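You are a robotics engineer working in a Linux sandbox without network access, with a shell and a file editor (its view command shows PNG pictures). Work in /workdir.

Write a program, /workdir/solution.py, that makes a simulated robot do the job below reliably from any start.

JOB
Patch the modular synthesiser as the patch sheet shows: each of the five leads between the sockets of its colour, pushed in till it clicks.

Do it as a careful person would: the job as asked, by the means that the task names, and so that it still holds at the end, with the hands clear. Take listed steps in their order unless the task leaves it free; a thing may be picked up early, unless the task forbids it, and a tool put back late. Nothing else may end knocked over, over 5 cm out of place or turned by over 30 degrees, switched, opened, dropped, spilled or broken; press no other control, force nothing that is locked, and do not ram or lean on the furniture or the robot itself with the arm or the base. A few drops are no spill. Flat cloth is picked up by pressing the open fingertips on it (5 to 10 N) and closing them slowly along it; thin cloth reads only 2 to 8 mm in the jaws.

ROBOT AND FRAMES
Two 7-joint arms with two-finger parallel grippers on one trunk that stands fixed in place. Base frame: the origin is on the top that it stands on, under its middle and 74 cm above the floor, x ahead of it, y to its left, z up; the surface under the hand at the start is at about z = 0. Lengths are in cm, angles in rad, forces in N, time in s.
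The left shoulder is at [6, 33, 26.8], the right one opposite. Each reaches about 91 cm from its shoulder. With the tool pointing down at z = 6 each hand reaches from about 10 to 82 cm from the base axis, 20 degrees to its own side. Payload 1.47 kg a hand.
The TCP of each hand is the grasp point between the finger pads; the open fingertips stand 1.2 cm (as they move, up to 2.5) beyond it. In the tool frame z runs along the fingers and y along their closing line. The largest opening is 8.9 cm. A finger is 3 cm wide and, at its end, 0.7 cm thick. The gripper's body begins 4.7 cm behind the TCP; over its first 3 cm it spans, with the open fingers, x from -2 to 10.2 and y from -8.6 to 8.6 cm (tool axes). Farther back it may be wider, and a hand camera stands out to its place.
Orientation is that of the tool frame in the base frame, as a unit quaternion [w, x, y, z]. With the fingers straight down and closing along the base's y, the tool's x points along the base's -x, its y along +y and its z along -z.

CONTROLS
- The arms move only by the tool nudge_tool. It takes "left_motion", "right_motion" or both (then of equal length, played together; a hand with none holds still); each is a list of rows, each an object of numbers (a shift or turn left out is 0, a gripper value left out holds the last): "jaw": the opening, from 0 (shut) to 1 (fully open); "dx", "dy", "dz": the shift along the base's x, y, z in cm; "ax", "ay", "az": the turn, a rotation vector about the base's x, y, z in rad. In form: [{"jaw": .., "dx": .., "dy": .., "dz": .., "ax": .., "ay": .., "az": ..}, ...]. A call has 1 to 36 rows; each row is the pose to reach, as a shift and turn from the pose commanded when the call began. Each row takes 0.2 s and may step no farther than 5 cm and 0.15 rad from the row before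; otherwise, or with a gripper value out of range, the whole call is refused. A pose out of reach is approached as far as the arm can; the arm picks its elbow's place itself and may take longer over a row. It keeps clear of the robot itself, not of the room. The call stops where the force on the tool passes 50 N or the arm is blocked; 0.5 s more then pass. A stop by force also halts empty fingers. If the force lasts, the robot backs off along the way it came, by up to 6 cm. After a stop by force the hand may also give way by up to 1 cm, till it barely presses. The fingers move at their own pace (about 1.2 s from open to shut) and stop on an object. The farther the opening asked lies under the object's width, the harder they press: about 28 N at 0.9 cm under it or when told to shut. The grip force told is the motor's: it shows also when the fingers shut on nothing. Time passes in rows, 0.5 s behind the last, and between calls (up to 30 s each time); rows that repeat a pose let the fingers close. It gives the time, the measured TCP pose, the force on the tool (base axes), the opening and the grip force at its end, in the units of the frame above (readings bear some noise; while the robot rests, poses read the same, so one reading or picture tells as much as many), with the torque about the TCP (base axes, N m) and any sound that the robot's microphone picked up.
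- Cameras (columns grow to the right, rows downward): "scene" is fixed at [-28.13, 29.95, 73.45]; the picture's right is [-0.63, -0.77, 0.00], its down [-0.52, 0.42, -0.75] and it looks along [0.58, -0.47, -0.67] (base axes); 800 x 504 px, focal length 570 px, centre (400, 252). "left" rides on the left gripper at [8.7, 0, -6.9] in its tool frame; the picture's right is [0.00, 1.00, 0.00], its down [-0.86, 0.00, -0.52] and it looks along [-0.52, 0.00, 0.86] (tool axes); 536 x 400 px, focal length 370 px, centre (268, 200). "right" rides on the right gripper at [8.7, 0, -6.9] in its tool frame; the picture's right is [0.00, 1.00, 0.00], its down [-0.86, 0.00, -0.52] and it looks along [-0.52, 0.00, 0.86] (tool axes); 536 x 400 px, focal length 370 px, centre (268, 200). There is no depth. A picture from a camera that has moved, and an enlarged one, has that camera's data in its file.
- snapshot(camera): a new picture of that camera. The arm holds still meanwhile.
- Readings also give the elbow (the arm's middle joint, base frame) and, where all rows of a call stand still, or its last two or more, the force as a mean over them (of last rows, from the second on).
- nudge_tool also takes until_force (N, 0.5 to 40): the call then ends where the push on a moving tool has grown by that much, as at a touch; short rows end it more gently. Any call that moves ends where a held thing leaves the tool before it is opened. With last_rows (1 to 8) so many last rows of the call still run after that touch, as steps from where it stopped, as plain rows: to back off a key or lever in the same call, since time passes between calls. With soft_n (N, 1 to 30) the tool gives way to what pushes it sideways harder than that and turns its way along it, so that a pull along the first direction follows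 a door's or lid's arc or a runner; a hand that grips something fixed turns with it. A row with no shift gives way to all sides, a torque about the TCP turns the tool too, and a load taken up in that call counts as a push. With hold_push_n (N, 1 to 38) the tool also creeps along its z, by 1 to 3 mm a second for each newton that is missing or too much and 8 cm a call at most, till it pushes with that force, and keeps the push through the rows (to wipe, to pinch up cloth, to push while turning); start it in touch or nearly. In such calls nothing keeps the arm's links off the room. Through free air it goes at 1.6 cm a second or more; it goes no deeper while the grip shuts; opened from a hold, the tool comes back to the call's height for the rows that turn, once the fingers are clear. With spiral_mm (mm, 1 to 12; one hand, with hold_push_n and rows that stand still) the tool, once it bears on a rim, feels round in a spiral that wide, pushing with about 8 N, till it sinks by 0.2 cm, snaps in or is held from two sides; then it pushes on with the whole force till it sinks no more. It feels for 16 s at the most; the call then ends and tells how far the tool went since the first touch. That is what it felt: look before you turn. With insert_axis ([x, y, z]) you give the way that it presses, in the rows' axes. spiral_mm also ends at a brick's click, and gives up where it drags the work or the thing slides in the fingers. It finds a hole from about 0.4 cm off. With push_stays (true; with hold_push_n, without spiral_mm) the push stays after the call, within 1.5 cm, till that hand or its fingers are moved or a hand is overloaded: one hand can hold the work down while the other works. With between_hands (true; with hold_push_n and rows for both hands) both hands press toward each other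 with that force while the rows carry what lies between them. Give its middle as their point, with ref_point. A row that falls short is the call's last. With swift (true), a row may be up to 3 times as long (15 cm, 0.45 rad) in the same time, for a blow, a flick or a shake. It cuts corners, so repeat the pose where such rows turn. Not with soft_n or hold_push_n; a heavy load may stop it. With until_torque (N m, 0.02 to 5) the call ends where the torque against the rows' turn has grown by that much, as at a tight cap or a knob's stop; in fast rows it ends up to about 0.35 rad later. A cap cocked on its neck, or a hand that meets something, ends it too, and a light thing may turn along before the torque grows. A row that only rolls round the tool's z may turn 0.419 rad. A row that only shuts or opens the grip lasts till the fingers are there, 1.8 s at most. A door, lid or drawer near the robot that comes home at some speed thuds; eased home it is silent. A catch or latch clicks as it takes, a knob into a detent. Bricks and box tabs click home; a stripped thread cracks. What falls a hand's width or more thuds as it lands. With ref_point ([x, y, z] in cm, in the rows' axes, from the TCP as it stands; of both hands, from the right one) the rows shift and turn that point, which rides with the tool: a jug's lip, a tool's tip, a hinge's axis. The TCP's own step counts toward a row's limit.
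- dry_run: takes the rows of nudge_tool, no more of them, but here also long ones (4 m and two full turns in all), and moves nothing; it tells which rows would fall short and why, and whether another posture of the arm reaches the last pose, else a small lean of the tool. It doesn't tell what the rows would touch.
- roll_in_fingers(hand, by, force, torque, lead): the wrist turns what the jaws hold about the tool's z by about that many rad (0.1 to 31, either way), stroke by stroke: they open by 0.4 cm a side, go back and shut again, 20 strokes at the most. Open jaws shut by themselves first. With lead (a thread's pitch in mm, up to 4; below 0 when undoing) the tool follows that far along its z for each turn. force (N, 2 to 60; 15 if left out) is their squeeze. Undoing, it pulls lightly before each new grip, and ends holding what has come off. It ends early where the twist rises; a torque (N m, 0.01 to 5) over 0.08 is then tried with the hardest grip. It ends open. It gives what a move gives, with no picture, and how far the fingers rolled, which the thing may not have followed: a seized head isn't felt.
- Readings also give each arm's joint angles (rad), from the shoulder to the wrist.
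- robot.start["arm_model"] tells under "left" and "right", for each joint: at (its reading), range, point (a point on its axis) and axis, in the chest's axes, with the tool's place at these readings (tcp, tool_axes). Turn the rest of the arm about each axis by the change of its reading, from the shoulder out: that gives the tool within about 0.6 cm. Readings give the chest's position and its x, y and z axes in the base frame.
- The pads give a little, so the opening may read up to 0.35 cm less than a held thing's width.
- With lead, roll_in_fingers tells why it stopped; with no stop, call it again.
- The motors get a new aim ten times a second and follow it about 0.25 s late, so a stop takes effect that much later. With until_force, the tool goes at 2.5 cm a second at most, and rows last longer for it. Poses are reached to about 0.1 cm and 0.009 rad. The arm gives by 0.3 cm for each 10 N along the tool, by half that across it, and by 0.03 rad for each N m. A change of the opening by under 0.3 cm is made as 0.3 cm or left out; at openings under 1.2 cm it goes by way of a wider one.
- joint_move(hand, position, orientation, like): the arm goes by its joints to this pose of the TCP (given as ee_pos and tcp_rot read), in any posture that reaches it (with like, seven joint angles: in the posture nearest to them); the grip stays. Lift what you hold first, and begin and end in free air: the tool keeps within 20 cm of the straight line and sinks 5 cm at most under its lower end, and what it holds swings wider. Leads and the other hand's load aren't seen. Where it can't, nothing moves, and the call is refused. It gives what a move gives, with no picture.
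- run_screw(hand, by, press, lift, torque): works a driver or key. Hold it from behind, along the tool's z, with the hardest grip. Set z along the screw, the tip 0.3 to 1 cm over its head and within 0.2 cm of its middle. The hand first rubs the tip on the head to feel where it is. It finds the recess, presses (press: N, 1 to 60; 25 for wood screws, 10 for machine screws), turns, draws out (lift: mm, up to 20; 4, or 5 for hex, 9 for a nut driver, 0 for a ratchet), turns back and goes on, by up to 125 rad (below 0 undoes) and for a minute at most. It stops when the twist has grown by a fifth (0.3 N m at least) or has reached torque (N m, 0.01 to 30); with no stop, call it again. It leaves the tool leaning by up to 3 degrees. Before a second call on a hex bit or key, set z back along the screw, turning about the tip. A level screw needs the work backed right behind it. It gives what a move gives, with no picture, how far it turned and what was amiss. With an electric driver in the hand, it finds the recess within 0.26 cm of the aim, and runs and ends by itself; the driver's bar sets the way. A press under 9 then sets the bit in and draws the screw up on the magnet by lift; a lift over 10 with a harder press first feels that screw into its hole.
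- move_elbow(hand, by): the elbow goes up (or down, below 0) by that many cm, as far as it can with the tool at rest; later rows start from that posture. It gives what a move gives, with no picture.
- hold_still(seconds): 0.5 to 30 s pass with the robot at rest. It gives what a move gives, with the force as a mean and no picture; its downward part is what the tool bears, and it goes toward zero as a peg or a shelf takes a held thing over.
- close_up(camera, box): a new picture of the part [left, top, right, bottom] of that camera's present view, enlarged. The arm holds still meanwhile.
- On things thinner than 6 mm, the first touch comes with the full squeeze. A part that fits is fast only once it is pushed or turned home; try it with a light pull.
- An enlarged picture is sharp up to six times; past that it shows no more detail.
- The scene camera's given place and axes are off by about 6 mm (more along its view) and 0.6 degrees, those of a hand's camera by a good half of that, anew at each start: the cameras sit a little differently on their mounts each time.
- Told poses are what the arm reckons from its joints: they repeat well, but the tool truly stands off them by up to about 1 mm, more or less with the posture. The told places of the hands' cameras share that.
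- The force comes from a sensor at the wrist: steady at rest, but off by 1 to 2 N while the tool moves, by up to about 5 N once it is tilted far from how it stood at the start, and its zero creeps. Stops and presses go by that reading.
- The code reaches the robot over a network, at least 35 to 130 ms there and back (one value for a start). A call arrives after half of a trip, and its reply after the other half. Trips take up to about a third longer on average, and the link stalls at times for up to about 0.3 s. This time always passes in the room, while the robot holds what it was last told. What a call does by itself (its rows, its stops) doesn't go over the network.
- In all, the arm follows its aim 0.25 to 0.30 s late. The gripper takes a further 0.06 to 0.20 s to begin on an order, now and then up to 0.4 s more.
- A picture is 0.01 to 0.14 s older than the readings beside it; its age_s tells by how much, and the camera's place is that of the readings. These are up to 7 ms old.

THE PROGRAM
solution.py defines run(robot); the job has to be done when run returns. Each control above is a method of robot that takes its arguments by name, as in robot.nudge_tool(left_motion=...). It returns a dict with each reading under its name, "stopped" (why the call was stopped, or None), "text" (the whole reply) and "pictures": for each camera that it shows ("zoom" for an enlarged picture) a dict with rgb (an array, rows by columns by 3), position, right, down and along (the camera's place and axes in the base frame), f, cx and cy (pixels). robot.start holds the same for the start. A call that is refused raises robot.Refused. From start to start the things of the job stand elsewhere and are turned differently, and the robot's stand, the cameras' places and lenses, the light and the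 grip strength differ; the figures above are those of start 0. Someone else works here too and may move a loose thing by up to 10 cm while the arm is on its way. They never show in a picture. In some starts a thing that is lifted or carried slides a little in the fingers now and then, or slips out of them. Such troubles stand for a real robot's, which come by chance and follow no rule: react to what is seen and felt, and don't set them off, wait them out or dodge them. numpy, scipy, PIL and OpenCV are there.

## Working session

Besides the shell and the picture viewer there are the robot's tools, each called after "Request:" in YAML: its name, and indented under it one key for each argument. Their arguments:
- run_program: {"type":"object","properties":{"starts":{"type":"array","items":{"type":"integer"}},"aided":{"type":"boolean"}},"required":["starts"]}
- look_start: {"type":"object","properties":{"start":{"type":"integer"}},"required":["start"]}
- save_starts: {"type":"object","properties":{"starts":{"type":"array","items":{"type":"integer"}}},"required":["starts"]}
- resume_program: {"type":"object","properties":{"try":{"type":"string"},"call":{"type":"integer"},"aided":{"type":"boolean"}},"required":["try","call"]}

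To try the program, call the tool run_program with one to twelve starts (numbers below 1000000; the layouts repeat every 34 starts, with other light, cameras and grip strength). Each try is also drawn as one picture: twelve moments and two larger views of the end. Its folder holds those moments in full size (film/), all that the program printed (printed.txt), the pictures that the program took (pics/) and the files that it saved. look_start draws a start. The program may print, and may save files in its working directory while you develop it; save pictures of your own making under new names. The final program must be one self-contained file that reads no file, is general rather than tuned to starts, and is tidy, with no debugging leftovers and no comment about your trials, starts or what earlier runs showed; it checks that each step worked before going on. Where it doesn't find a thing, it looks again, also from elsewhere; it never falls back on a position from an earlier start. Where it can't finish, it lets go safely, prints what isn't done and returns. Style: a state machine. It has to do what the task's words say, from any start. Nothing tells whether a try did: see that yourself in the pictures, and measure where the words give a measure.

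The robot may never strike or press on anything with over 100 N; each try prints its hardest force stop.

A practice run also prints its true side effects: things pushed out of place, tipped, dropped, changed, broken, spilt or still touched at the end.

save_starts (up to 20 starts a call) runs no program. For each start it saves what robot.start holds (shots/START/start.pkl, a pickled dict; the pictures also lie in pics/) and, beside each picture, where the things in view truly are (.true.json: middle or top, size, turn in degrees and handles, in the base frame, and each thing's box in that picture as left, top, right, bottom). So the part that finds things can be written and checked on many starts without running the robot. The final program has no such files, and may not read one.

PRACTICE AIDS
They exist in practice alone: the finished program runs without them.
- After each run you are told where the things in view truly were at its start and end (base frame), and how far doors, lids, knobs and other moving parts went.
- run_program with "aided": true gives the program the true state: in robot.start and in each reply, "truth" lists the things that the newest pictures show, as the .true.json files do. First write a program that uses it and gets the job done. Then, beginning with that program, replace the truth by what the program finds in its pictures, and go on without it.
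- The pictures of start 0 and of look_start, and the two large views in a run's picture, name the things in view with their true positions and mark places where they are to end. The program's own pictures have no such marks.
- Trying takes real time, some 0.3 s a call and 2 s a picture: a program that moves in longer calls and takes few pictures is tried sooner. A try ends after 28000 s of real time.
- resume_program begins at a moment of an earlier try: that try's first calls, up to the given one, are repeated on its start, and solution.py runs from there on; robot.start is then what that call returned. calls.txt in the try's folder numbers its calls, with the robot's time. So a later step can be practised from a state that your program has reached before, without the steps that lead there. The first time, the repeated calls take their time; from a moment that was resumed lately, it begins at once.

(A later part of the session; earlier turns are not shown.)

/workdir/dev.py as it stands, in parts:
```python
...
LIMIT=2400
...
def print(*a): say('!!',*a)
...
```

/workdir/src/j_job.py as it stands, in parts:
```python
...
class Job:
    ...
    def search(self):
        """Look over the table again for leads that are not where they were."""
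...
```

Request:
run_program:
  starts: [0,14,16,1,21,19,10,22,5,6,8,9]
  aided: true

```text
start 0: the program ran to its end; ended at 773 s after 433 calls; force stops 0; side effects: mini blue b is still touched; picture: runs/025_start0/film.png
truly, at the start (base frame, cm): red mini lead middle [40.2, -46.9, 0.3]; red mini plug middle [31.2, -43.9, 0.6], turned -96.0 degrees; red mini plug middle [30.8, -48.1, 0.6], turned -96.0 degrees; yellow mini lead middle [24.3, 4.6, 0.6]; yellow mini plug middle [15.0, 3.6, 0.7], turned -68.0 degrees; yellow mini plug middle [16.2, -0.7, 0.6], turned -67.0 degrees; green mini lead middle [22.5, -45.3, 0.3]; blue mini lead middle [18.4, 6.8, 0.4]; blue mini plug middle [9.6, 9.8, 0.6], turned -99.0 degrees; blue mini plug middle [8.9, 5.7, 0.6], turned -99.0 degrees; white mini lead middle [27.2, 4.2, 0.3]; white mini plug middle [22.1, 12.1, 0.6], turned -129.0 degrees; white mini plug middle [18.2, 8.3, 0.6], turned -128.0 degrees; patch sheet middle [44.1, -20.0, 14.7], turned -89.0 degrees; clock knob middle [26.0, -7.4, 5.5], turned to 110.0 degrees (shut 0.0, open 300.0); sequencer knob middle [26.9, -12.4, 5.5], turned to 190.0 degrees (shut 0.0, open 300.0)
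truly, at the end (base frame, cm): red mini lead middle [19.7, -11.9, 9.0]; red mini plug middle [22.9, -13.0, 5.7], turned 33.0 degrees; red mini plug middle [22.1, -8.1, 5.8], turned -160.0 degrees; yellow mini lead middle [20.7, -16.7, 14.9]; yellow mini plug middle [23.8, -18.0, 5.7], turned 45.0 degrees; yellow mini plug middle [18.1, -13.9, 5.9], turned -122.0 degrees; green mini lead middle [22.5, -45.3, 0.3]; blue mini lead middle [20.0, -14.4, 15.7]; blue mini plug middle [24.6, -22.9, 5.7], turned 71.0 degrees; blue mini plug middle [16.4, -4.0, 12.8], turned -76.0 degrees; white mini lead middle [27.7, 4.2, 0.3]; white mini plug middle [22.3, 12.2, 0.6], turned -135.0 degrees; white mini plug middle [20.0, 9.2, 0.6], turned -135.0 degrees; clock knob middle [26.0, -7.4, 5.5], turned to 110.0 degrees (shut 0.0, open 300.0); modular synthesiser middle [23.8, -20.5, 2.6], turned -80.0 degrees; envelope knob middle [28.5, -22.2, 5.5], turned to 70.0 degrees (shut 0.0, open 300.0)
truly, parts that move: clock knob turns from 0 (shut) to 300 (open) degrees: 110 at the start, 110 to 110 on the way, 110 at the end; sequencer knob turns from 0 (shut) to 300 (open) degrees: 190 at the start, 190 to 190 on the way, 190 at the end; noise knob turns from 0 (shut) to 300 (open) degrees: 0 at the start, 0 to 0 on the way, 0 at the end; filter knob turns from 0 (shut) to 300 (open) degrees: 220 at the start, 220 to 220 on the way, 220 at the end; envelope knob turns from 0 (shut) to 300 (open) degrees: 70 at the start, 70 to 70 on the way, 70 at the end; oscillator knob turns from 0 (shut) to 300 (open) degrees: 150 at the start, 150 to 150 on the way, 150 at the end
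END 5 troubles 6

start 14: the program ran to its end; ended at 763 s after 423 calls; force stops 0; side effects: mini blue b is still touched; picture: runs/025_start14/film.png
truly, at the start (base frame, cm): red mini lead middle [34.8, -35.5, 0.3]; red mini plug middle [26.7, -30.6, 0.6], turned -109.0 degrees; red mini plug middle [25.4, -34.5, 0.6], turned -109.0 degrees; green mini lead middle [41.7, -47.9, 0.3]; green mini plug middle [33.6, -42.9, 0.6], turned -109.0 degrees; green mini plug middle [32.2, -46.8, 0.6], turned -109.0 degrees; blue mini lead middle [34.3, 27.9, 0.3]; blue mini plug middle [25.4, 24.7, 0.6], turned -58.0 degrees; blue mini plug middle [27.6, 21.2, 0.6], turned -58.0 degrees; white mini lead middle [28.3, 38.6, 0.3]; patch sheet middle [43.4, -11.0, 14.7], turned -90.0 degrees; noise knob middle [31.8, -21.6, 5.5], turned to 0.0 degrees (shut 0.0, open 300.0); filter knob middle [31.2, -16.7, 5.5], turned to 220.0 degrees (shut 0.0, open 300.0); envelope knob middle [30.7, -11.7, 5.5], turned to 70.0 degrees (shut 0.0, open 300.0); oscillator knob middle [30.1, -6.7, 5.5], turned to 150.0 degrees (shut 0.0, open 300.0); modular synthesiser middle [26.0, -9.7, 2.6], turned -83.0 degrees
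truly, at the end (base frame, cm): red mini lead middle [21.9, -1.1, 9.5]; red mini plug middle [25.5, -2.2, 5.7], turned 72.0 degrees; red mini plug middle [25.0, 2.7, 5.8], turned -161.0 degrees; yellow mini lead middle [26.6, -2.3, 11.7]; yellow mini plug middle [20.6, -2.7, 6.4], turned -90.0 degrees; yellow mini plug middle [26.1, -7.2, 5.9], turned -22.0 degrees; green mini lead middle [22.1, -14.0, 12.9]; green mini plug middle [27.3, -17.1, 5.7], turned 56.0 degrees; green mini plug middle [21.2, -7.8, 5.7], turned -172.0 degrees; blue mini lead middle [22.4, -6.3, 16.8]; blue mini plug middle [26.7, -12.2, 5.9], turned 24.0 degrees; blue mini plug middle [20.1, 2.1, 12.7], turned -115.0 degrees; white mini lead middle [28.3, 38.6, 0.3]; white mini plug middle [19.8, 34.3, 0.6], turned -50.0 degrees; white mini plug middle [22.5, 31.1, 0.6], turned -50.0 degrees; clock knob middle [28.9, 3.2, 5.5], turned to 110.0 degrees (shut 0.0, open 300.0)
truly, parts that move: noise knob turns from 0 (shut) to 300 (open) degrees: 0 at the start, 0 to 0 on the way, 0 at the end; filter knob turns from 0 (shut) to 300 (open) degrees: 220 at the start, 220 to 220 on the way, 220 at the end; envelope knob turns from 0 (shut) to 300 (open) degrees: 70 at the start, 70 to 70 on the way, 70 at the end; oscillator knob turns from 0 (shut) to 300 (open) degrees: 150 at the start, 150 to 150 on the way, 150 at the end; sequencer knob turns from 0 (shut) to 300 (open) degrees: 190 at the start, 190 to 190 on the way, 190 at the end; clock knob turns from 0 (shut) to 300 (open) degrees: 110 at the start, 110 to 110 on the way, 110 at the end
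END 7 troubles 6

start 16: the program ran to its end; ended at 815 s after 471 calls; force stops 0; side effects: mini green lead is still touched; picture: runs/025_start16/film.png
truly, at the start (base frame, cm): red mini lead middle [31.8, -26.9, 0.3]; red mini plug middle [23.4, -23.1, 0.6], turned -108.0 degrees; red mini plug middle [22.1, -27.1, 0.6], turned -108.0 degrees; yellow mini lead middle [19.4, 21.5, 0.3]; yellow mini plug middle [10.2, 23.7, 0.6], turned -91.0 degrees; yellow mini plug middle [10.1, 19.5, 0.6], turned -91.0 degrees; green mini lead middle [41.8, -29.6, 0.3]; green mini plug middle [32.5, -31.7, 0.6], turned -65.0 degrees; green mini plug middle [34.3, -35.5, 0.6], turned -65.0 degrees; blue mini lead middle [29.9, 25.4, 0.3]; blue mini plug middle [22.6, 31.5, 0.6], turned -117.0 degrees; blue mini plug middle [20.7, 27.8, 0.6], turned -117.0 degrees; white mini lead middle [29.5, 37.5, 0.3]; white mini plug middle [21.3, 42.2, 0.6], turned -107.0 degrees; white mini plug middle [20.1, 38.2, 0.6], turned -107.0 degrees; patch sheet middle [43.4, -1.0, 14.7], turned -90.0 degrees
truly, at the end (base frame, cm): red mini lead middle [20.8, 5.5, 12.8]; red mini plug middle [21.5, 4.9, 5.7], turned 63.0 degrees; red mini plug middle [20.1, 9.7, 5.7], turned -147.0 degrees; yellow mini lead middle [19.4, 21.5, 0.3]; yellow mini plug middle [10.2, 23.7, 0.6], turned -91.0 degrees; yellow mini plug middle [10.1, 19.5, 0.6], turned -91.0 degrees; green mini lead middle [20.5, -5.8, 14.4]; green mini plug middle [25.6, -9.5, 5.7], turned 67.0 degrees; green mini plug middle [18.1, -1.2, 5.7], turned 154.0 degrees; blue mini lead middle [29.9, 25.4, 0.3]; blue mini plug middle [22.6, 31.5, 0.6], turned -117.0 degrees; blue mini plug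 middle [20.7, 27.8, 0.6], turned -117.0 degrees; white mini lead middle [22.5, -9.0, 10.9]; white mini plug middle [20.8, -10.8, 5.7], turned 58.0 degrees; white mini plug middle [19.5, -6.0, 5.7], turned -144.0 degrees; clock knob middle [24.0, 10.8, 5.5], turned to 110.0 degrees (shut 0.0, open 300.0)
truly, parts that move: noise knob turns from 0 (shut) to 300 (open) degrees: 0 at the start, 0 to 0 on the way, 0 at the end; envelope knob turns from 0 (shut) to 300 (open) degrees: 70 at the start, 70 to 70 on the way, 70 at the end; oscillator knob turns from 0 (shut) to 300 (open) degrees: 150 at the start, 150 to 150 on the way, 150 at the end; clock knob turns from 0 (shut) to 300 (open) degrees: 110 at the start, 110 to 110 on the way, 110 at the end; filter knob turns from 0 (shut) to 300 (open) degrees: 220 at the start, 220 to 220 on the way, 220 at the end; sequencer knob turns from 0 (shut) to 300 (open) degrees: 190 at the start, 190 to 190 on the way, 190 at the end
END 6 troubles 6

start 1: the program ran to its end; ended at 877 s after 487 calls; force stops 0; side effects: none; picture: runs/025_start1/film.png
truly, at the start (base frame, cm): red mini lead middle [28.4, -29.1, 0.3]; red mini plug middle [18.9, -29.3, 0.6], turned -76.0 degrees; red mini plug middle [19.9, -33.4, 0.6], turned -76.0 degrees; yellow mini lead middle [32.8, 12.3, 0.3]; green mini lead middle [43.0, -49.0, 0.3]; green mini plug middle [34.2, -45.4, 0.6], turned -99.0 degrees; green mini plug middle [33.6, -49.6, 0.6], turned -99.0 degrees; blue mini lead middle [21.9, 21.8, 0.3]; white mini lead middle [40.7, 30.4, 0.3]; white mini plug middle [33.6, 36.6, 0.6], turned -119.0 degrees; white mini plug middle [31.6, 33.0, 0.6], turned -119.0 degrees; patch sheet middle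 [43.8, -13.7, 14.7], turned -89.0 degrees; filter knob middle [30.6, -15.9, 5.5], turned to 220.0 degrees (shut 0.0, open 300.0); noise knob middle [30.6, -20.9, 5.5], turned to 0.0 degrees (shut 0.0, open 300.0); envelope knob middle [30.6, -10.9, 5.5], turned to 70.0 degrees (shut 0.0, open 300.0); oscillator knob middle [30.6, -5.9, 5.5], turned to 150.0 degrees (shut 0.0, open 300.0)
truly, at the end (base frame, cm): red mini lead middle [28.8, 1.0, 14.0]; red mini plug middle [26.6, 4.1, 5.7], turned -156.0 degrees; red mini plug middle [26.6, -0.9, 5.7], turned 21.0 degrees; yellow mini lead middle [24.0, -1.0, 12.0]; yellow mini plug middle [21.7, -0.9, 5.7], turned -94.0 degrees; yellow mini plug middle [26.6, -5.9, 5.7], turned 55.0 degrees; green mini lead middle [23.1, -11.5, 14.5]; green mini plug middle [26.6, -15.9, 5.7], turned 52.0 degrees; green mini plug middle [21.7, -5.9, 5.7], turned -158.0 degrees; blue mini lead middle [21.9, 21.8, 0.3]; blue mini plug middle [12.5, 21.0, 0.6], turned -72.0 degrees; blue mini plug middle [13.8, 17.0, 0.6], turned -72.0 degrees; white mini lead middle [21.3, -13.9, 14.9]; white mini plug middle [21.7, -15.9, 5.7], turned 79.0 degrees; white mini plug middle [21.7, -10.9, 5.7], turned -159.0 degrees; clock knob middle [30.6, 4.1, 5.5], turned to 110.0 degrees (shut 0.0, open 300.0)
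truly, parts that move: filter knob turns from 0 (shut) to 300 (open) degrees: 220 at the start, 220 to 220 on the way, 220 at the end; noise knob turns from 0 (shut) to 300 (open) degrees: 0 at the start, 0 to 0 on the way, 0 at the end; envelope knob turns from 0 (shut) to 300 (open) degrees: 70 at the start, 70 to 70 on the way, 70 at the end; oscillator knob turns from 0 (shut) to 300 (open) degrees: 150 at the start, 150 to 150 on the way, 150 at the end; clock knob turns from 0 (shut) to 300 (open) degrees: 110 at the start, 110 to 110 on the way, 110 at the end; sequencer knob turns from 0 (shut) to 300 (open) degrees: 190 at the start, 190 to 190 on the way, 190 at the end
END 8 troubles 6

start 21: the program ran to its end; ended at 787 s after 421 calls; force stops 0; side effects: none; picture: runs/025_start21/film.png
truly, at the start (base frame, cm): red mini lead middle [42.3, -34.2, 0.3]; red mini plug middle [33.0, -32.5, 0.6], turned -88.0 degrees; red mini plug middle [33.1, -36.7, 0.6], turned -88.0 degrees; yellow mini lead middle [40.1, 14.3, 0.3]; yellow mini plug middle [31.1, 17.4, 0.6], turned -96.0 degrees; yellow mini plug middle [30.7, 13.2, 0.6], turned -96.0 degrees; green mini lead middle [31.0, -39.7, 0.3]; green mini plug middle [22.3, -43.6, 0.6], turned -53.0 degrees; green mini plug middle [24.9, -46.9, 0.6], turned -53.0 degrees; blue mini lead middle [20.7, 21.8, 0.3]; blue mini plug middle [12.2, 26.1, 0.6], turned -104.0 degrees; blue mini plug middle [11.2, 22.0, 0.6], turned -104.0 degrees; white mini lead middle [41.9, 30.9, 0.3]; white mini plug middle [34.0, 36.1, 0.6], turned -111.0 degrees; white mini plug middle [32.5, 32.2, 0.6], turned -111.0 degrees; patch sheet middle [44.0, -9.7, 14.7], turned -92.0 degrees
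truly, at the end (base frame, cm): red mini lead middle [26.9, -0.6, 15.0]; red mini plug middle [26.9, -3.4, 5.7], turned 17.0 degrees; red mini plug middle [27.6, 1.5, 5.8], turned -163.0 degrees; yellow mini lead middle [23.7, -3.9, 11.8]; yellow mini plug middle [22.1, -2.8, 5.7], turned -98.0 degrees; yellow mini plug middle [26.2, -8.4, 5.7], turned 46.0 degrees; green mini lead middle [13.6, -10.1, 1.4]; green mini plug middle [13.9, -23.9, 0.6], turned 169.0 degrees; green mini plug middle [14.1, -0.1, 0.6], turned -11.0 degrees; blue mini lead middle [20.7, 21.8, 0.3]; blue mini plug middle [12.2, 26.1, 0.6], turned -104.0 degrees; blue mini plug middle [11.2, 22.0, 0.6], turned -104.0 degrees; white mini lead middle [19.9, -15.6, 14.9]; white mini plug middle [20.0, -17.6, 5.7], turned 77.0 degrees; white mini plug middle [20.7, -12.7, 5.7], turned -167.0 degrees; modular synthesiser middle [25.5, -10.8, 2.6], turned -98.0 degrees
truly, parts that move: noise knob turns from 0 (shut) to 300 (open) degrees: 0 at the start, 0 to 0 on the way, 0 at the end; envelope knob turns from 0 (shut) to 300 (open) degrees: 70 at the start, 70 to 70 on the way, 70 at the end; oscillator knob turns from 0 (shut) to 300 (open) degrees: 150 at the start, 150 to 150 on the way, 150 at the end; sequencer knob turns from 0 (shut) to 300 (open) degrees: 190 at the start, 190 to 190 on the way, 190 at the end; clock knob turns from 0 (shut) to 300 (open) degrees: 110 at the start, 110 to 110 on the way, 110 at the end; filter knob turns from 0 (shut) to 300 (open) degrees: 220 at the start, 220 to 220 on the way, 220 at the end
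END 7 troubles 6

start 19: the program ran to its end; ended at 539 s after 300 calls; force stops 0; side effects: mini yellow a is still touched; picture: runs/025_start19/film.png
truly, at the start (base frame, cm): red mini lead middle [39.2, -21.5, 0.3]; red mini plug middle [31.7, -15.7, 0.6], turned -115.0 degrees; red mini plug middle [29.9, -19.4, 0.6], turned -115.0 degrees; yellow mini lead middle [28.0, 30.8, 0.3]; yellow mini plug middle [19.6, 35.1, 0.6], turned -104.0 degrees; yellow mini plug middle [18.5, 31.0, 0.6], turned -104.0 degrees; green mini lead middle [19.4, -24.4, 0.3]; green mini plug middle [11.7, -18.8, 0.6], turned -114.0 degrees; green mini plug middle [10.1, -22.6, 0.6], turned -114.0 degrees; blue mini lead middle [36.1, 45.1, 0.3]; blue mini plug middle [26.9, 42.6, 0.6], turned -62.0 degrees; blue mini plug middle [28.9, 38.9, 0.6], turned -62.0 degrees; white mini lead middle [39.1, 53.8, 0.3]; white mini plug middle [29.6, 54.2, 0.6], turned -80.0 degrees; white mini plug middle [30.4, 50.1, 0.6], turned -80.0 degrees; patch sheet middle [43.5, 7.8, 14.7], turned -87.0 degrees
truly, at the end (base frame, cm): red mini lead middle [25.1, 19.9, 14.9]; red mini plug middle [24.9, 22.1, 5.7], turned -135.0 degrees; red mini plug middle [24.3, 17.1, 5.7], turned 14.0 degrees; yellow mini lead middle [23.3, 17.9, 22.9]; yellow mini plug middle [19.9, 18.0, 31.0], turned -95.0 degrees; yellow mini plug middle [21.2, 18.8, 7.0], turned 69.0 degrees; green mini lead middle [19.4, -24.4, 0.3]; green mini plug middle [11.7, -18.8, 0.6], turned -114.0 degrees; green mini plug middle [10.1, -22.6, 0.6], turned -114.0 degrees; blue mini lead middle [36.1, 45.1, 0.3]; blue mini plug middle [28.9, 38.9, 0.6], turned -62.0 degrees; white mini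 lead middle [17.4, 5.0, 14.9]; white mini plug middle [17.7, 2.8, 5.7], turned 25.0 degrees; white mini plug middle [18.3, 7.8, 5.7], turned -165.0 degrees; sequencer knob middle [28.3, 16.7, 5.5], turned to 190.0 degrees (shut 0.0, open 300.0); clock knob middle [28.9, 21.6, 5.5], turned to 110.0 degrees (shut 0.0, open 300.0)
truly, parts that move: noise knob turns from 0 (shut) to 300 (open) degrees: 0 at the start, 0 to 0 on the way, 0 at the end; clock knob turns from 0 (shut) to 300 (open) degrees: 110 at the start, 110 to 110 on the way, 110 at the end; oscillator knob turns from 0 (shut) to 300 (open) degrees: 150 at the start, 150 to 150 on the way, 150 at the end; envelope knob turns from 0 (shut) to 300 (open) degrees: 70 at the start, 70 to 70 on the way, 70 at the end; sequencer knob turns from 0 (shut) to 300 (open) degrees: 190 at the start, 190 to 190 on the way, 190 at the end; filter knob turns from 0 (shut) to 300 (open) degrees: 220 at the start, 220 to 220 on the way, 220 at the end
END 5 troubles 6

start 10: the program ran to its end; ended at 622 s after 352 calls; force stops 1, the hardest at 50 N; side effects: mini yellow b is still touched; mini yellow lead is still touched; picture: runs/025_start10/film.png
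truly, at the start (base frame, cm): red mini lead middle [27.4, -34.6, 0.3]; red mini plug middle [18.7, -30.7, 0.6], turned -102.0 degrees; red mini plug middle [17.9, -34.8, 0.6], turned -102.0 degrees; yellow mini lead middle [43.7, 10.5, 0.3]; yellow mini plug middle [37.0, 13.6, 0.6], turned -129.0 degrees; yellow mini plug middle [34.3, 10.4, 0.6], turned -129.0 degrees; green mini lead middle [22.8, -46.5, 0.3]; blue mini lead middle [23.1, 22.0, 0.3]; blue mini plug middle [13.9, 19.7, 0.6], turned -63.0 degrees; blue mini plug middle [15.8, 16.0, 0.6], turned -63.0 degrees; white mini lead middle [39.1, 26.8, 0.3]; white mini plug middle [31.0, 31.8, 0.6], turned -109.0 degrees; white mini plug middle [29.6, 27.8, 0.6], turned -109.0 degrees; patch sheet middle [44.3, -12.2, 14.7], turned -91.0 degrees; filter knob middle [29.4, -18.7, 5.5], turned to 220.0 degrees (shut 0.0, open 300.0); noise knob middle [29.2, -23.7, 5.5], turned to 0.0 degrees (shut 0.0, open 300.0)
truly, at the end (base frame, cm): red mini lead middle [26.9, -0.6, 14.9]; red mini plug middle [26.5, 1.5, 5.7], turned -138.0 degrees; red mini plug middle [26.3, -3.5, 5.7], turned 17.0 degrees; yellow mini lead middle [18.3, -21.6, 38.9]; yellow mini plug middle [18.2, -24.2, 24.0], turned 1.0 degrees; yellow mini plug middle [22.0, -22.8, 49.9], turned 0.0 degrees; green mini lead middle [22.8, -46.5, 0.3]; green mini plug middle [14.4, -42.1, 0.6], turned -105.0 degrees; green mini plug middle [13.3, -46.1, 0.6], turned -105.0 degrees; blue mini lead middle [23.1, 22.0, 0.3]; blue mini plug middle [13.9, 19.7, 0.6], turned -63.0 degrees; blue mini plug middle [15.8, 16.0, 0.6], turned -63.0 degrees; white mini lead middle [21.6, -15.8, 14.7]; white mini plug middle [20.8, -13.2, 5.7], turned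 -157.0 degrees; white mini plug middle [20.5, -18.2, 5.7], turned 47.0 degrees; filter knob middle [29.4, -18.7, 5.5], turned to 220.0 degrees (shut 0.0, open 300.0)
truly, parts that move: filter knob turns from 0 (shut) to 300 (open) degrees: 220 at the start, 220 to 220 on the way, 220 at the end; noise knob turns from 0 (shut) to 300 (open) degrees: 0 at the start, 0 to 0 on the way, 0 at the end; oscillator knob turns from 0 (shut) to 300 (open) degrees: 150 at the start, 150 to 150 on the way, 150 at the end; sequencer knob turns from 0 (shut) to 300 (open) degrees: 190 at the start, 190 to 190 on the way, 190 at the end; envelope knob turns from 0 (shut) to 300 (open) degrees: 70 at the start, 70 to 70 on the way, 70 at the end; clock knob turns from 0 (shut) to 300 (open) degrees: 110 at the start, 110 to 110 on the way, 110 at the end
END 4 troubles 6

start 22: the program ran to its end; ended at 906 s after 488 calls; force stops 0; side effects: mini blue a is still touched; mini blue b is still touched; picture: runs/025_start22/film.png
truly, at the start (base frame, cm): red mini lead middle [40.5, -33.1, 0.3]; red mini plug middle [31.4, -30.2, 0.6], turned -95.0 degrees; red mini plug middle [31.1, -34.4, 0.6], turned -95.0 degrees; yellow mini lead middle [38.3, 16.1, 0.3]; yellow mini plug middle [28.9, 17.2, 0.6], turned -84.0 degrees; yellow mini plug middle [29.4, 13.0, 0.6], turned -84.0 degrees; green mini lead middle [27.1, -39.6, 0.3]; green mini plug middle [20.2, -33.1, 0.6], turned -120.0 degrees; green mini plug middle [18.1, -36.8, 0.6], turned -120.0 degrees; blue mini lead middle [30.8, 21.8, 0.3]; blue mini plug middle [21.4, 22.7, 0.6], turned -83.0 degrees; blue mini plug middle [21.9, 18.5, 0.6], turned -83.0 degrees; white mini lead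 middle [17.5, 16.8, 0.3]; white mini plug middle [11.4, 24.0, 0.6], turned -127.0 degrees; white mini plug middle [8.8, 20.7, 0.6], turned -127.0 degrees; patch sheet middle [44.1, -8.8, 14.7], turned -89.0 degrees
truly, at the end (base frame, cm): red mini lead middle [25.9, -2.1, 12.1]; red mini plug middle [23.3, 1.8, 5.8], turned -156.0 degrees; red mini plug middle [23.5, -3.2, 5.7], turned 20.0 degrees; yellow mini lead middle [19.6, -7.2, 10.1]; yellow mini plug middle [23.6, -8.3, 5.7], turned 94.0 degrees; yellow mini plug middle [18.5, -3.4, 5.7], turned -112.0 degrees; green mini lead middle [20.1, -13.8, 14.6]; green mini plug middle [23.9, -18.2, 5.7], turned 95.0 degrees; green mini plug middle [18.7, -8.4, 5.8], turned -162.0 degrees; blue mini lead middle [20.1, 1.9, 27.4]; blue mini plug middle [18.3, 1.4, 13.5], turned -141.0 degrees; blue mini plug middle [18.3, -7.3, 35.2], turned 0.0 degrees; white mini lead middle [18.8, -16.2, 14.9]; white mini plug middle [19.0, -18.4, 5.7], turned 85.0 degrees; white mini plug middle [18.8, -13.4, 5.7], turned -160.0 degrees; clock knob middle [27.3, 1.9, 5.5], turned to 110.0 degrees (shut 0.0, open 300.0)
truly, parts that move: noise knob turns from 0 (shut) to 300 (open) degrees: 0 at the start, 0 to 0 on the way, 0 at the end; oscillator knob turns from 0 (shut) to 300 (open) degrees: 150 at the start, 150 to 150 on the way, 150 at the end; envelope knob turns from 0 (shut) to 300 (open) degrees: 70 at the start, 70 to 70 on the way, 70 at the end; sequencer knob turns from 0 (shut) to 300 (open) degrees: 190 at the start, 190 to 190 on the way, 190 at the end; clock knob turns from 0 (shut) to 300 (open) degrees: 110 at the start, 110 to 110 on the way, 110 at the end; filter knob turns from 0 (shut) to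 300 (open) degrees: 220 at the start, 220 to 220 on the way, 220 at the end
END 8 troubles 6

start 5: the program ran to its end; ended at 631 s after 372 calls; force stops 0; side effects: mini green a is still touched; mini green lead is still touched; picture: runs/025_start5/film.png
truly, at the start (base frame, cm): red mini lead middle [30.1, -22.8, 0.3]; red mini plug middle [20.7, -23.7, 0.6], turned -72.0 degrees; red mini plug middle [22.0, -27.7, 0.6], turned -72.0 degrees; yellow mini lead middle [36.2, 23.4, 0.3]; yellow mini plug middle [26.7, 23.4, 0.6], turned -77.0 degrees; yellow mini plug middle [27.6, 19.3, 0.6], turned -77.0 degrees; green mini lead middle [21.2, -29.3, 0.5]; green mini plug middle [13.9, -22.9, 0.6], turned -100.0 degrees; green mini plug middle [13.2, -27.1, 0.6], turned -100.0 degrees; blue mini lead middle [38.5, 38.0, 0.3]; blue mini plug middle [29.1, 36.9, 0.6], turned -70.0 degrees; blue mini plug middle [30.4, 32.9, 0.6], turned -70.0 degrees; white mini lead middle [27.8, 36.3, 0.3]; white mini plug middle [18.8, 33.2, 0.6], turned -58.0 degrees; white mini plug middle [21.1, 29.6, 0.6], turned -58.0 degrees; patch sheet middle [44.0, -3.7, 14.7], turned -91.0 degrees
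truly, at the end (base frame, cm): red mini lead middle [25.8, 7.4, 15.1]; red mini plug middle [25.8, 9.6, 6.0], turned -157.0 degrees; red mini plug middle [25.2, 4.7, 5.7], turned 15.0 degrees; yellow mini lead middle [22.3, 2.0, 14.9]; yellow mini plug middle [24.6, -0.3, 5.7], turned 24.0 degrees; yellow mini plug middle [20.3, 5.2, 5.7], turned -100.0 degrees; green mini lead middle [24.2, -16.8, 38.6]; green mini plug middle [21.9, -22.9, 49.8], turned 0.0 degrees; green mini plug middle [25.3, -17.3, 22.7], turned 133.0 degrees; blue mini lead middle [38.5, 38.0, 0.3]; blue mini plug middle [29.1, 36.9, 0.6], turned -70.0 degrees; blue mini plug middle [30.4, 32.9, 0.6], turned -70.0 degrees; white mini lead middle [27.8, 36.3, 0.3]; white mini plug middle [18.8, 33.2, 0.6], turned -58.0 degrees; white mini plug middle [21.1, 29.6, 0.6], turned -58.0 degrees; noise knob middle [26.8, -15.7, 5.5], turned to 0.0 degrees (shut 0.0, open 300.0)
truly, parts that move: noise knob turns from 0 (shut) to 300 (open) degrees: 0 at the start, 0 to 0 on the way, 0 at the end; oscillator knob turns from 0 (shut) to 300 (open) degrees: 150 at the start, 150 to 150 on the way, 150 at the end; envelope knob turns from 0 (shut) to 300 (open) degrees: 70 at the start, 70 to 70 on the way, 70 at the end; clock knob turns from 0 (shut) to 300 (open) degrees: 110 at the start, 110 to 110 on the way, 110 at the end; filter knob turns from 0 (shut) to 300 (open) degrees: 220 at the start, 220 to 220 on the way, 220 at the end; sequencer knob turns from 0 (shut) to 300 (open) degrees: 190 at the start, 190 to 190 on the way, 190 at the end
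END 4 troubles 6

start 6: the program ran to its end; ended at 919 s after 516 calls; force stops 0; side effects: mini blue a is still touched; mini blue b is still touched; picture: runs/025_start6/film.png
truly, at the start (base frame, cm): red mini lead middle [41.5, -35.6, 0.3]; red mini plug middle [32.0, -35.6, 0.6], turned -77.0 degrees; red mini plug middle [33.0, -39.7, 0.6], turned -77.0 degrees; yellow mini lead middle [31.4, 14.7, 0.3]; yellow mini plug middle [21.9, 13.9, 0.6], turned -72.0 degrees; yellow mini plug middle [23.2, 9.9, 0.6], turned -72.0 degrees; green mini lead middle [30.0, -39.0, 0.3]; blue mini lead middle [20.0, 14.1, 0.3]; blue mini plug middle [11.1, 17.4, 0.6], turned -98.0 degrees; blue mini plug middle [10.6, 13.3, 0.6], turned -98.0 degrees; white mini lead middle [39.0, 31.3, 0.3]; white mini plug middle [31.6, 37.2, 0.6], turned -115.0 degrees; white mini plug middle [29.8, 33.4, 0.6], turned -116.0 degrees; patch sheet middle [43.4, -11.0, 14.7], turned -90.0 degrees; filter knob middle [28.7, -20.0, 5.5], turned to 220.0 degrees (shut 0.0, open 300.0); noise knob middle [28.0, -24.9, 5.5], turned to 0.0 degrees (shut 0.0, open 300.0)
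truly, at the end (base frame, cm): red mini lead middle [26.5, -1.7, 14.9]; red mini plug middle [26.5, -4.6, 5.7], turned 18.0 degrees; red mini plug middle [27.1, 0.4, 5.7], turned -176.0 degrees; yellow mini lead middle [25.1, -7.8, 14.3]; yellow mini plug middle [25.9, -9.6, 5.7], turned 67.0 degrees; yellow mini plug middle [21.7, -4.0, 5.7], turned -102.0 degrees; green mini lead middle [21.4, -14.6, 14.4]; green mini plug middle [21.1, -9.0, 5.7], turned -158.0 degrees; blue mini lead middle [24.6, 1.1, 27.4]; blue mini plug middle [22.5, 0.7, 13.7], turned -139.0 degrees; blue mini plug middle [22.5, -8.1, 35.2], turned 0.0 degrees; white mini lead middle [19.8, -17.0, 14.9]; white mini plug middle [20.4, -13.9, 5.7], turned -147.0 degrees; clock knob middle [31.1, -0.1, 5.5], turned to 110.0 degrees (shut 0.0, open 300.0); sequencer knob middle [30.5, -5.1, 5.5], turned to 190.0 degrees (shut 0.0, open 300.0); oscillator knob middle [29.9, -10.0, 5.5], turned to 150.0 degrees (shut 0.0, open 300.0)
truly, parts that move: filter knob turns from 0 (shut) to 300 (open) degrees: 220 at the start, 220 to 220 on the way, 220 at the end; noise knob turns from 0 (shut) to 300 (open) degrees: 0 at the start, 0 to 0 on the way, 0 at the end; envelope knob turns from 0 (shut) to 300 (open) degrees: 70 at the start, 70 to 70 on the way, 70 at the end; sequencer knob turns from 0 (shut) to 300 (open) degrees: 190 at the start, 190 to 190 on the way, 190 at the end; oscillator knob turns from 0 (shut) to 300 (open) degrees: 150 at the start, 150 to 150 on the way, 150 at the end; clock knob turns from 0 (shut) to 300 (open) degrees: 110 at the start, 110 to 110 on the way, 110 at the end
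END 8 troubles 6

start 8: the program ran to its end; ended at 190 s after 108 calls; force stops 6, the hardest at 53 N; side effects: mini red b is still touched; picture: runs/025_start8/film.png
truly, at the start (base frame, cm): red mini lead middle [26.5, -30.4, 0.3]; red mini plug middle [17.3, -28.0, 0.6], turned -92.0 degrees; red mini plug middle [17.2, -32.2, 0.6], turned -92.0 degrees; yellow mini lead middle [35.1, 21.9, 0.3]; yellow mini plug middle [26.5, 18.1, 0.6], turned -53.0 degrees; yellow mini plug middle [29.0, 14.7, 0.6], turned -53.0 degrees; green mini lead middle [24.2, -38.6, 0.3]; blue mini lead middle [37.6, 26.5, 0.4]; blue mini plug middle [28.7, 30.4, 0.6], turned -102.0 degrees; blue mini plug middle [28.2, 25.4, 0.6], turned -97.0 degrees; white mini lead middle [35.7, 46.4, 0.3]; white mini plug middle [27.0, 42.7, 0.6], turned -54.0 degrees; white mini plug middle [29.5, 39.3, 0.6], turned -54.0 degrees; patch sheet middle [39.5, -8.7, 14.7], turned -90.0 degrees; noise knob middle [23.4, -17.7, 5.5], turned to 0.0 degrees (shut 0.0, open 300.0); filter knob middle [23.0, -12.7, 5.5], turned to 220.0 degrees (shut 0.0, open 300.0)
truly, at the end (base frame, cm): red mini lead middle [22.7, -15.1, 38.7]; red mini plug middle [20.9, -14.4, 22.6], turned -140.0 degrees; red mini plug middle [22.0, -23.0, 49.9], turned 0.0 degrees; yellow mini lead middle [35.1, 21.9, 0.3]; yellow mini plug middle [26.5, 18.1, 0.6], turned -53.0 degrees; yellow mini plug middle [29.0, 14.7, 0.6], turned -53.0 degrees; green mini lead middle [24.2, -38.7, 0.3]; blue mini lead middle [37.6, 26.5, 0.4]; blue mini plug middle [28.7, 30.4, 0.6], turned -102.0 degrees; blue mini plug middle [28.2, 25.4, 0.6], turned -97.0 degrees; white mini lead middle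 [35.7, 46.4, 0.3]; white mini plug middle [27.0, 42.7, 0.6], turned -54.0 degrees; white mini plug middle [29.5, 39.3, 0.6], turned -54.0 degrees; clock knob middle [21.4, 7.2, 5.5], turned to 110.0 degrees (shut 0.0, open 300.0)
truly, parts that move: noise knob turns from 0 (shut) to 300 (open) degrees: 0 at the start, 0 to 0 on the way, 0 at the end; filter knob turns from 0 (shut) to 300 (open) degrees: 220 at the start, 220 to 220 on the way, 220 at the end; envelope knob turns from 0 (shut) to 300 (open) degrees: 70 at the start, 70 to 70 on the way, 70 at the end; oscillator knob turns from 0 (shut) to 300 (open) degrees: 150 at the start, 150 to 150 on the way, 150 at the end; clock knob turns from 0 (shut) to 300 (open) degrees: 110 at the start, 110 to 110 on the way, 110 at the end
END 0 troubles 6

start 9: the program ran to its end; ended at 806 s after 448 calls; force stops 0; side effects: none; picture: runs/025_start9/film.png
truly, at the start (base frame, cm): red mini lead middle [39.4, -39.9, 0.3]; red mini plug middle [32.5, -33.4, 0.6], turned -120.0 degrees; red mini plug middle [30.4, -37.0, 0.6], turned -120.0 degrees; yellow mini lead middle [32.2, 14.2, 0.3]; yellow mini plug middle [23.0, 16.4, 0.6], turned -91.0 degrees; yellow mini plug middle [22.9, 12.2, 0.6], turned -91.0 degrees; blue mini lead middle [20.8, 20.4, 0.3]; blue mini plug middle [12.5, 25.1, 0.6], turned -107.0 degrees; blue mini plug middle [11.3, 21.1, 0.6], turned -107.0 degrees; white mini lead middle [40.1, 30.8, 0.3]; white mini plug middle [33.2, 37.3, 0.6], turned -121.0 degrees; white mini plug middle [31.0, 33.7, 0.6], turned -121.0 degrees; patch sheet middle [43.4, -11.0, 14.7], turned -90.0 degrees; envelope knob middle [27.2, -12.9, 5.5], turned to 70.0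 degrees (shut 0.0, open 300.0); filter knob middle [26.0, -17.8, 5.5], turned to 220.0 degrees (shut 0.0, open 300.0); oscillator knob middle [28.4, -8.1, 5.5], turned to 150.0 degrees (shut 0.0, open 300.0)
truly, at the end (base frame, cm): red mini lead middle [26.1, 0.7, 14.9]; red mini plug middle [25.8, -2.3, 5.7], turned 12.0 degrees; red mini plug middle [27.0, 2.6, 5.7], turned -161.0 degrees; yellow mini lead middle [23.7, -5.2, 14.4]; yellow mini plug middle [24.6, -7.1, 5.7], turned 80.0 degrees; yellow mini plug middle [21.0, -1.1, 5.7], turned -112.0 degrees; green mini lead middle [7.5, -6.7, 0.5]; green mini plug middle [12.3, 4.8, 0.7], turned -39.0 degrees; green mini plug middle [13.3, -6.6, 0.6], turned 101.0 degrees; blue mini lead middle [20.8, 20.4, 0.3]; blue mini plug middle [12.5, 25.1, 0.6], turned -107.0 degrees; blue mini plug middle [11.3, 21.1, 0.6], turned -107.0 degrees; white mini lead middle [17.5, -13.7, 14.9]; white mini plug middle [17.4, -15.6, 5.7], turned 96.0 degrees; white mini plug middle [18.6, -10.8, 5.7], turned -172.0 degrees; modular synthesiser middle [23.6, -9.4, 2.6], turned -104.0 degrees
truly, parts that move: envelope knob turns from 0 (shut) to 300 (open) degrees: 70 at the start, 70 to 70 on the way, 70 at the end; filter knob turns from 0 (shut) to 300 (open) degrees: 220 at the start, 220 to 220 on the way, 220 at the end; oscillator knob turns from 0 (shut) to 300 (open) degrees: 150 at the start, 150 to 150 on the way, 150 at the end; noise knob turns from 0 (shut) to 300 (open) degrees: 0 at the start, 0 to 0 on the way, 0 at the end; sequencer knob turns from 0 (shut) to 300 (open) degrees: 190 at the start, 190 to 190 on the way, 190 at the end; clock knob turns from 0 (shut) to 300 (open) degrees: 110 at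 the start, 110 to 110 on the way, 110 at the end
END 7 troubles 6
```

```bash
cd /workdir; cat > tr.sh <<'E'
# usage: tr.sh runprefix -> troubles per run
for d in runs/$1*; do echo "== $(basename $d): $(grep '^END' $d/log.txt | sed 's/{.*}//' | cut -c1-24) $(grep -c . $d/log.txt)"; awk '/^[A-Z]/{n=$2; c=$5" "$6} /^!!/{sub(/^!! /,""); print "  "n" "substr(c,1,12)" "substr($0,1,80)}' $d/log.txt; done
E
bash tr.sh 025
```

```text
== 025_start0: END 5  772.8 985.1831068 103
  #213 green right CLEAR: there is no place to lay the plug down
  #242 green right CLEAR: there is no place to lay the plug down
  #269 green right CLEAR: there is no place to lay the plug down
  #312 blue right PICK: the right hand fell short
  #422 blue left INSERT_SECOND: the synthesiser has moved
  #429 blue left INSERT_SECOND: the synthesiser has moved
== 025_start1: END 8  876.3 1349.117593 127
  #89 red right INSERT_FIRST: the red plug does not click in
  #339 green right INSERT_FIRST: the green plug does not click in
  #413 blue right PICK: the right hand has no clear way
  #439 blue right PICK: the right hand has no clear way
  #460 blue right PICK: the right hand has no clear way
  #480 blue right PICK: the right hand has no clear way
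== 025_start10: END 4  621.6 929.7474043 88
  #64 red right PICK: the right hand does not hold the red plug
  #119 red right INSERT_FIRST: the red plug does not click in
  #137 red right INSERT_FIRST: the red plug does not click in
  #293 yellow right CATCH: the left hand does not hold the yellow plug
  #315 yellow right CATCH: the left hand does not hold the yellow plug
  #337 yellow right CATCH: the left hand does not hold the yellow plug
== 025_start14: END 7  762.3 1076.673551 104
  #123 white right PICK: the right hand has no clear way
  #148 white right PICK: the right hand has no clear way
  #168 white right PICK: the right hand has no clear way
  #405 blue left INSERT_SECOND: the synthesiser has moved
  #412 blue left INSERT_SECOND: the synthesiser has moved
  #419 blue left INSERT_SECOND: the synthesiser has moved
== 025_start16: END 6  815.3 1021.554759 109
  #228 yellow right PICK: the right hand has no clear way
  #250 yellow right PICK: the right hand has no clear way
  #263 yellow right PICK: the right hand has no clear way
  #358 blue right PICK: the right hand fell short
  #410 blue right PICK: the right hand fell short
  #459 blue right PICK: the right hand fell short
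== 025_start19: END 5  538.5 752.6967387 75
  #267 yellow left INSERT_SECOND: the right hand fell short
  #273 yellow left INSERT_SECOND: the right hand fell short
  #279 yellow left INSERT_SECOND: the right hand fell short
  #285 yellow left INSERT_SECOND: the right hand fell short
  #291 yellow left INSERT_SECOND: the right hand fell short
  #297 yellow left INSERT_SECOND: the right hand fell short
== 025_start21: END 7  787.0 1240.006731 104
  #300 green right INSERT_FIRST: the green plug does not click in
  #318 green right INSERT_FIRST: the green plug does not click in
  #358 green right TAKE: something is in the way of the plug
  #369 green right RECOVER: stopped in row 9 (right hand): the held thing left the tool; the comman
  #387 green right UNPLUG: the left hand does not hold the green plug
  #408 green right UNPLUG: the left hand does not hold the green plug
== 025_start22: END 8  905.8 1372.430483 124
  #212 yellow left PICK: the left hand does not hold the yellow plug
  #362 green right INSERT_FIRST: the green plug does not click in
  #415 green right INSERT_SECOND: the left hand fell short
  #470 blue right INSERT_FIRST: the synthesiser has moved
  #477 blue right INSERT_FIRST: the synthesiser has moved
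  #484 blue right INSERT_FIRST: the synthesiser has moved
== 025_start5: END 4  630.5 815.1331760 91
  #138 white right PICK: the right hand has no clear way
  #162 white right PICK: the right hand has no clear way
  #185 white right PICK: the right hand has no clear way
  #313 green right CATCH: the left hand does not hold the green plug
  #335 green right CATCH: the left hand does not hold the green plug
  #357 green right CATCH: the left hand does not hold the green plug
== 025_start6: END 8  918.5 1406.233052 130
  #98 red right INSERT_FIRST: the red plug does not click in
  #116 red right INSERT_FIRST: the red plug does not click in
  #466 blue right INSERT_FIRST: the synthesiser has moved
  #473 blue right INSERT_FIRST: the synthesiser has moved
  #480 blue right INSERT_FIRST: the synthesiser has moved
  #512 blue right INSERT_FIRST: the synthesiser has moved
== 025_start8: END 0  189.6 227.3808169 30
  #73 red right CATCH: stopped (left hand): the force on the tool passed its limit at 50 N (the 
  #78 red right RECOVER: stopped in row 4 (left hand): the force on the tool passed its limit at
  #83 red right RECOVER: stopped in row 4 (left hand): the force on the tool passed its limit at
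  #87 red right RECOVER: stopped in row 5 (left hand): the force on the tool passed its limit at
  #92 red right RECOVER: stopped in row 5 (left hand): the force on the tool passed its limit at
  #104 red right CATCH: stopped (left hand): the force on the tool passed its limit at 50 N (the 
== 025_start9: END 7  806.0 1175.737974 98
  #343 green right TAKE: something is in the way of the plug
  #354 green right RECOVER: stopped in row 8 (right hand): the held thing left the tool; the comman
  #372 green right UNPLUG: the left hand does not hold the green plug
  #393 green right UNPLUG: the left hand does not hold the green plug
  #414 green right UNPLUG: the left hand does not hold the green plug
  #435 green right UNPLUG: the left hand does not hold the green plug
```

```bash
cd /workdir && cat > seg.sh <<'E'
# usage: seg.sh run from to : log lines for states whose call number lies in from..to
awk -v a=$2 -v b=$3 '/^[A-Z]/{n=substr($2,2)+0} n>=a && n<=b' runs/$1/log.txt | grep -v "^CHOOSE" | sed "s/stopped in row [0-9]* (\w* hand): //; s/the force on the tool changed by as much as[^[]*/TOUCH /; s/it sank and bears again[^[]*/SANK /; s/the force on the tool passed its limit/LIMIT/; s/\[\] \[(//; s/ real=[0-9]*//" | cut -c1-${4:-130}
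E
bash seg.sh 025_start1 89 110; bash seg.sh 025_start6 98 140;  bash seg.sh 025_start21 300 369
```

```text
INSERT_FIRST #89 t=164 red right 
   #94 TOUCH 'left', [25.17, 5.26, 9.38], [-1.2, 0.0, 0.3], 1.23)] d-0.02
   #96 held_plug 0.84 [-0.43 -0.03  3.69] [0.39 0.   0.92] err [-0.12  0.05  0.08] tilt 2/1
   #98 TOUCH 'left', [26.67, 5.64, 8.58], [-0.9, -0.2, 0.7], 1.23)] d0.87
   #99 TOUCH 'left', [26.66, 5.51, 8.13], [-2.2, -2.1, 1.8], 1.16)] d1.30
   #103 TOUCH 'left', [26.6, 4.36, 7.66], [-1.4, 0.5, 1.1], 1.16)] d1.55
!! INSERT_FIRST: the red plug does not click in
RECOVER #104 t=194 red right 
INSERT_FIRST #107 t=196 red right 
   #112 TOUCH 'left', [25.17, 4.65, 8.78], [-1.1, -0.4, 0.2], 1.16)] d0.43
   #114 held_plug 0.77 [ 0.28 -0.02  2.59] [0.26 0.   0.97] err [-0.11 -0.    0.04] tilt 0/1
   #116 TOUCH 'left', [26.6, 4.11, 8.06], [-0.9, -0.3, 0.7], 1.16)] d0.74
   #120 TOUCH 'left', [26.65, 4.31, 8.33], [-1.0, 0.4, 0.8], 1.16)] d0.95
   #124 TOUCH ['heard: snap'] [('left', [26.63, 4.3, 7.81], [-0.5, -0.1, 1.5], 1.16)] d1.47
INSERT_FIRST #98 t=174 red right 
   #103 TOUCH 'left', [25.84, 1.83, 9.45], [1.1, 0.2, 0.4], 1.24)] d-0.09
   #105 held_plug 0.80 [-0.27 -0.02  3.7 ] [0.39 0.   0.92] err [-0.05  0.06 -0.02] tilt 2/0
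   #107 TOUCH 'left', [27.19, 1.82, 8.78], [1.0, -0.4, 0.4], 1.24)] d0.73
   #108 TOUCH 'left', [27.2, 1.57, 7.99], [0.9, -2.8, -0.8], 1.24)] d1.49
   #110 TOUCH 'left', [27.19, 0.64, 7.74], [0.6, 0.1, 0.1], 1.92)] d1.93
   #112 TOUCH 'left', [27.19, 0.63, 7.69], [-0.1, 0.5, 1.3], 1.24)] d1.55
!! INSERT_FIRST: the red plug does not click in
RECOVER #113 t=203 red right 
INSERT_FIRST #116 t=206 red right 
   #121 TOUCH 'left', [25.88, 1.19, 8.39], [0.6, 0.4, 0.5], 1.24)] d0.85
   #123 held_plug 0.73 [0.26 0.04 2.2 ] [0.29 0.   0.96] err [-0.09  0.12  0.06] tilt 1/2
   #125 TOUCH 'left', [27.17, 0.51, 7.65], [0.8, 0.2, 0.9], 1.24)] d0.75
   #129 TOUCH 'left', [27.18, 0.53, 7.98], [0.5, -2.6, 0.1], 1.24)] d1.31
   #133 TOUCH 'left', [27.16, 0.52, 7.63], [0.7, -0.1, 0.5], 1.24)] d1.67
!! INSERT_FIRST: the red plug does not click in
RECOVER #134 t=240 red right 
INSERT_FIRST #137 t=243 red right 
   #142 TOUCH 'left', [25.82, 1.01, 8.73], [0.3, 0.3, 0.9], 1.24)] d0.55
   #144 held_plug 0.77 [0.25 0.04 2.55] [0.25 0.   0.97] err [-0.17  0.05  0.05] tilt 0/0
   #146 TOUCH 'left', [27.18, 0.84, 7.95], [0.3, -0.5, 0.4], 1.24)] d0.75
   #150 TOUCH ['heard: snap'] [('left', [27.2, 1.01, 7.74], [-1.7, -1.4, 0.2], 1.24)] d1.50
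INSERT_FIRST #300 t=569 green right 
   #305 TOUCH 'left', [19.97, -6.08, 9.27], [0.0, -0.3, 1.3], 1.24)] d0.01
   #307 held_plug 0.71 [0.07 0.06 3.33] [0.41 0.   0.91] err [-0.04  0.17  0.02] tilt 0/1
   #309 TOUCH 'left', [21.42, -6.6, 8.52], [-0.1, -0.3, 0.6], 1.24)] d0.76
   #310 TOUCH 'left', [21.4, -6.69, 8.42], [-0.4, -0.3, 2.0], 1.24)] d0.85
!! INSERT_FIRST: the green plug does not click in
RECOVER #315 t=598 green right 
INSERT_FIRST #318 t=601 green right 
   #323 TOUCH 'left', [20.03, -6.78, 8.67], [0.1, -0.7, 0.5], 1.24)] d0.55
   #325 held_plug 0.72 [0.29 0.03 2.48] [0.31 0.   0.95] err [-0.09  0.12 -0.03] tilt 3/4
   #327 TOUCH 'left', [21.46, -7.7, 8.6], [0.1, -0.1, 0.8], 1.24)] d0.07
   #329 SANK 'left', [21.42, -7.59, 7.96], [0.3, -0.2, 0.7], 1.24)] d0.72
   #333 TOUCH 'left', [21.42, -7.63, 8.24], [-0.5, -3.1, 0.2], 1.24)] d1.00
   #337 TOUCH 'left', [21.43, -7.86, 7.91], [0.1, -2.1, 0.0], 1.24)] d1.39
!! INSERT_FIRST: the green plug does not click in
RECOVER #338 t=646 green right 
INSERT_FIRST #341 t=648 green right 
   #346 TOUCH 'left', [20.02, -6.93, 8.65], [0.2, -1.1, 0.5], 1.24)] d0.62
   #348 held_plug 0.72 [0.47 0.03 2.41] [0.28 0.   0.96] err [-0.03  0.03  0.01] tilt 2/1
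   #350 TOUCH 'left', [21.41, -7.36, 7.87], [-0.3, -0.8, 0.7], 1.24)] d0.76
   #354 TOUCH ['heard: snap'] [('left', [21.42, -7.01, 7.77], [-0.9, -2.9, 0.0], 1.24)] d1.46
TAKE #358 t=682 green right 
   #360  ['heard: pop'] [] 
   #365 plug_in_air 0.83 [ 21.33 -18.04  23.72] [ 0.01 -0.87 -0.5 ] err [ 0.02 -0.26 -0.33] tilt 60/56
   #368 TOUCH 'left', [21.34, -14.85, 26.73], [0.1, 1.2, 1.5], 3.43)] 
!! TAKE: something is in the way of the plug
RECOVER #369 t=697 green right 
   #373 the held thing left the tool; the commanded  'left', [21.25, -17.61, 42.13], [-0.2, -0.3, -0.4], 3.43)] 
!! RECOVER: the held thing left the tool; the commanded pose is now the measured one
```

```bash
cd /workdir && cat > t35.py <<'E'
import re,glob,sys
for D in sorted(glob.glob('runs/%s*'%sys.argv[1])):
    L=open(D+'/log.txt').read().split('\n'); out=[]
    for i,l in enumerate(L):
        if l.startswith('INSERT'):
            seg=[]
            for x in L[i+1:]:
                if not x.startswith('  '): break
                seg.append(x)
            k=[i for i,x in enumerate(seg) if 'held_plug' in x]
            if not k: continue
            s=''
            for x in seg[k[0]+1:]:
                m=re.search(r' d(-?[\d.]+)$',x)
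                if m: s+=('~' if 'sank' in x else ',')+m.group(1).lstrip('0')[:4]+('*' if 'snap' in x else '')
            out.append(l.split()[0][7]+l.split()[4][0]+seg[k[0]].split()[-1]+s)
    print(D[9:],' '.join(out))
E
python t35.py 025
```

```text
start0 Fr1/0,.74,.97,1.52* Sr0/0,1.57* Fy0/1,.90,1.61* Sy0/0,.85,1.36* Fb0/1,.88,1.66*
start1 Fr2/1,.87,1.30,1.55 Fr0/1,.74,.95,1.47* Sr8/8,.89,1.41* Fw0/0,.88,1.58* Sw1/4,.80,1.39* Fy1/1,.73,1.72* Sy0/2,.86,1.39* Fg0/1,.70,1.13,1.51 Fg0/2,.36~.74,1.39* Sg0/0,1.21,1.37*
start10 Fr2/2,.81,1.22,1.67 Fr2/1,.64,1.07,1.52 Fr0/0,.09~.80,1.48* Sr0/2,1.40* Fw0/1,.90,1.70* Sw1/1,1.40*
start14 Fr0/0,.78,.90,1.58* Sr0/0,1.64* Fy0/1,.88,1.25,1.62* Sy0/0,.85,1.18* Fg2/1,.74,1.56* Sg2/1,1.56* Fb0/1,.81,1.11,1.54*
start16 Fr0/0,.90,1.51* Sr0/0,.87,1.42* Fw0/1,.91,1.71* Sw4/4,1.40* Fg2/2,.88,1.61* Sg0/0,.85,1.39*
start19 Fr0/1,1.68* Sr0/0,.93,1.43* Fw0/0,.89,.96,1.52* Sw2/1,1.45* Fy0/0,1.64*
start21 Fr1/1,.50~.95,.96,1.49* Sr0/0,1.43* Fw0/1,.87,1.59* Sw0/2,.90,1.41* Fy0/0,.85,1.66* Sy2/1,.82,1.38* Fg0/1,.76,.85 Fg3/4,.07~.72,1.00,1.39 Fg2/1,.76,1.46*
start22 Fr2/1,.87,.92,1.43* Sr1/1,.86,1.39* Fw2/2,.87,1.84* Sw0/1,.92,1.40* Fy0/1,.87,1.65* Sy0/0,.89,1.39* Fg1/3,.71,.82,1.02 Fg2/3,.41~.92,1.68* Sg0/1,.72,1.46*
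start5 Fr0/0,.90,1.52* Sr0/1,.85,1.38* Fy0/1,.80,.84,1.54* Sy0/1,.87,1.39*
start6 Fr2/0,.73,1.49,1.93,1.55 Fr1/2,.75,1.31,1.67 Fr0/0,.75,1.50* Sr0/1,.85,1.37* Fw2/0,.85,1.73* Sw0/0,.88,1.40* Fy0/1,.88,1.74* Sy4/3,.89,1.39* Fg2/1,.36~.97,.95,1.52* Sg3/0,1.41*
start8 
start9 Fr0/2,.69,.87,1.55* Sr1/1,1.22,1.42* Fw0/0,.89,1.78* Sw0/0,.91,1.41* Fy2/1,1.74* Sy2/1,.88,1.39* Fg1/3,.76,.82,1.51*
```

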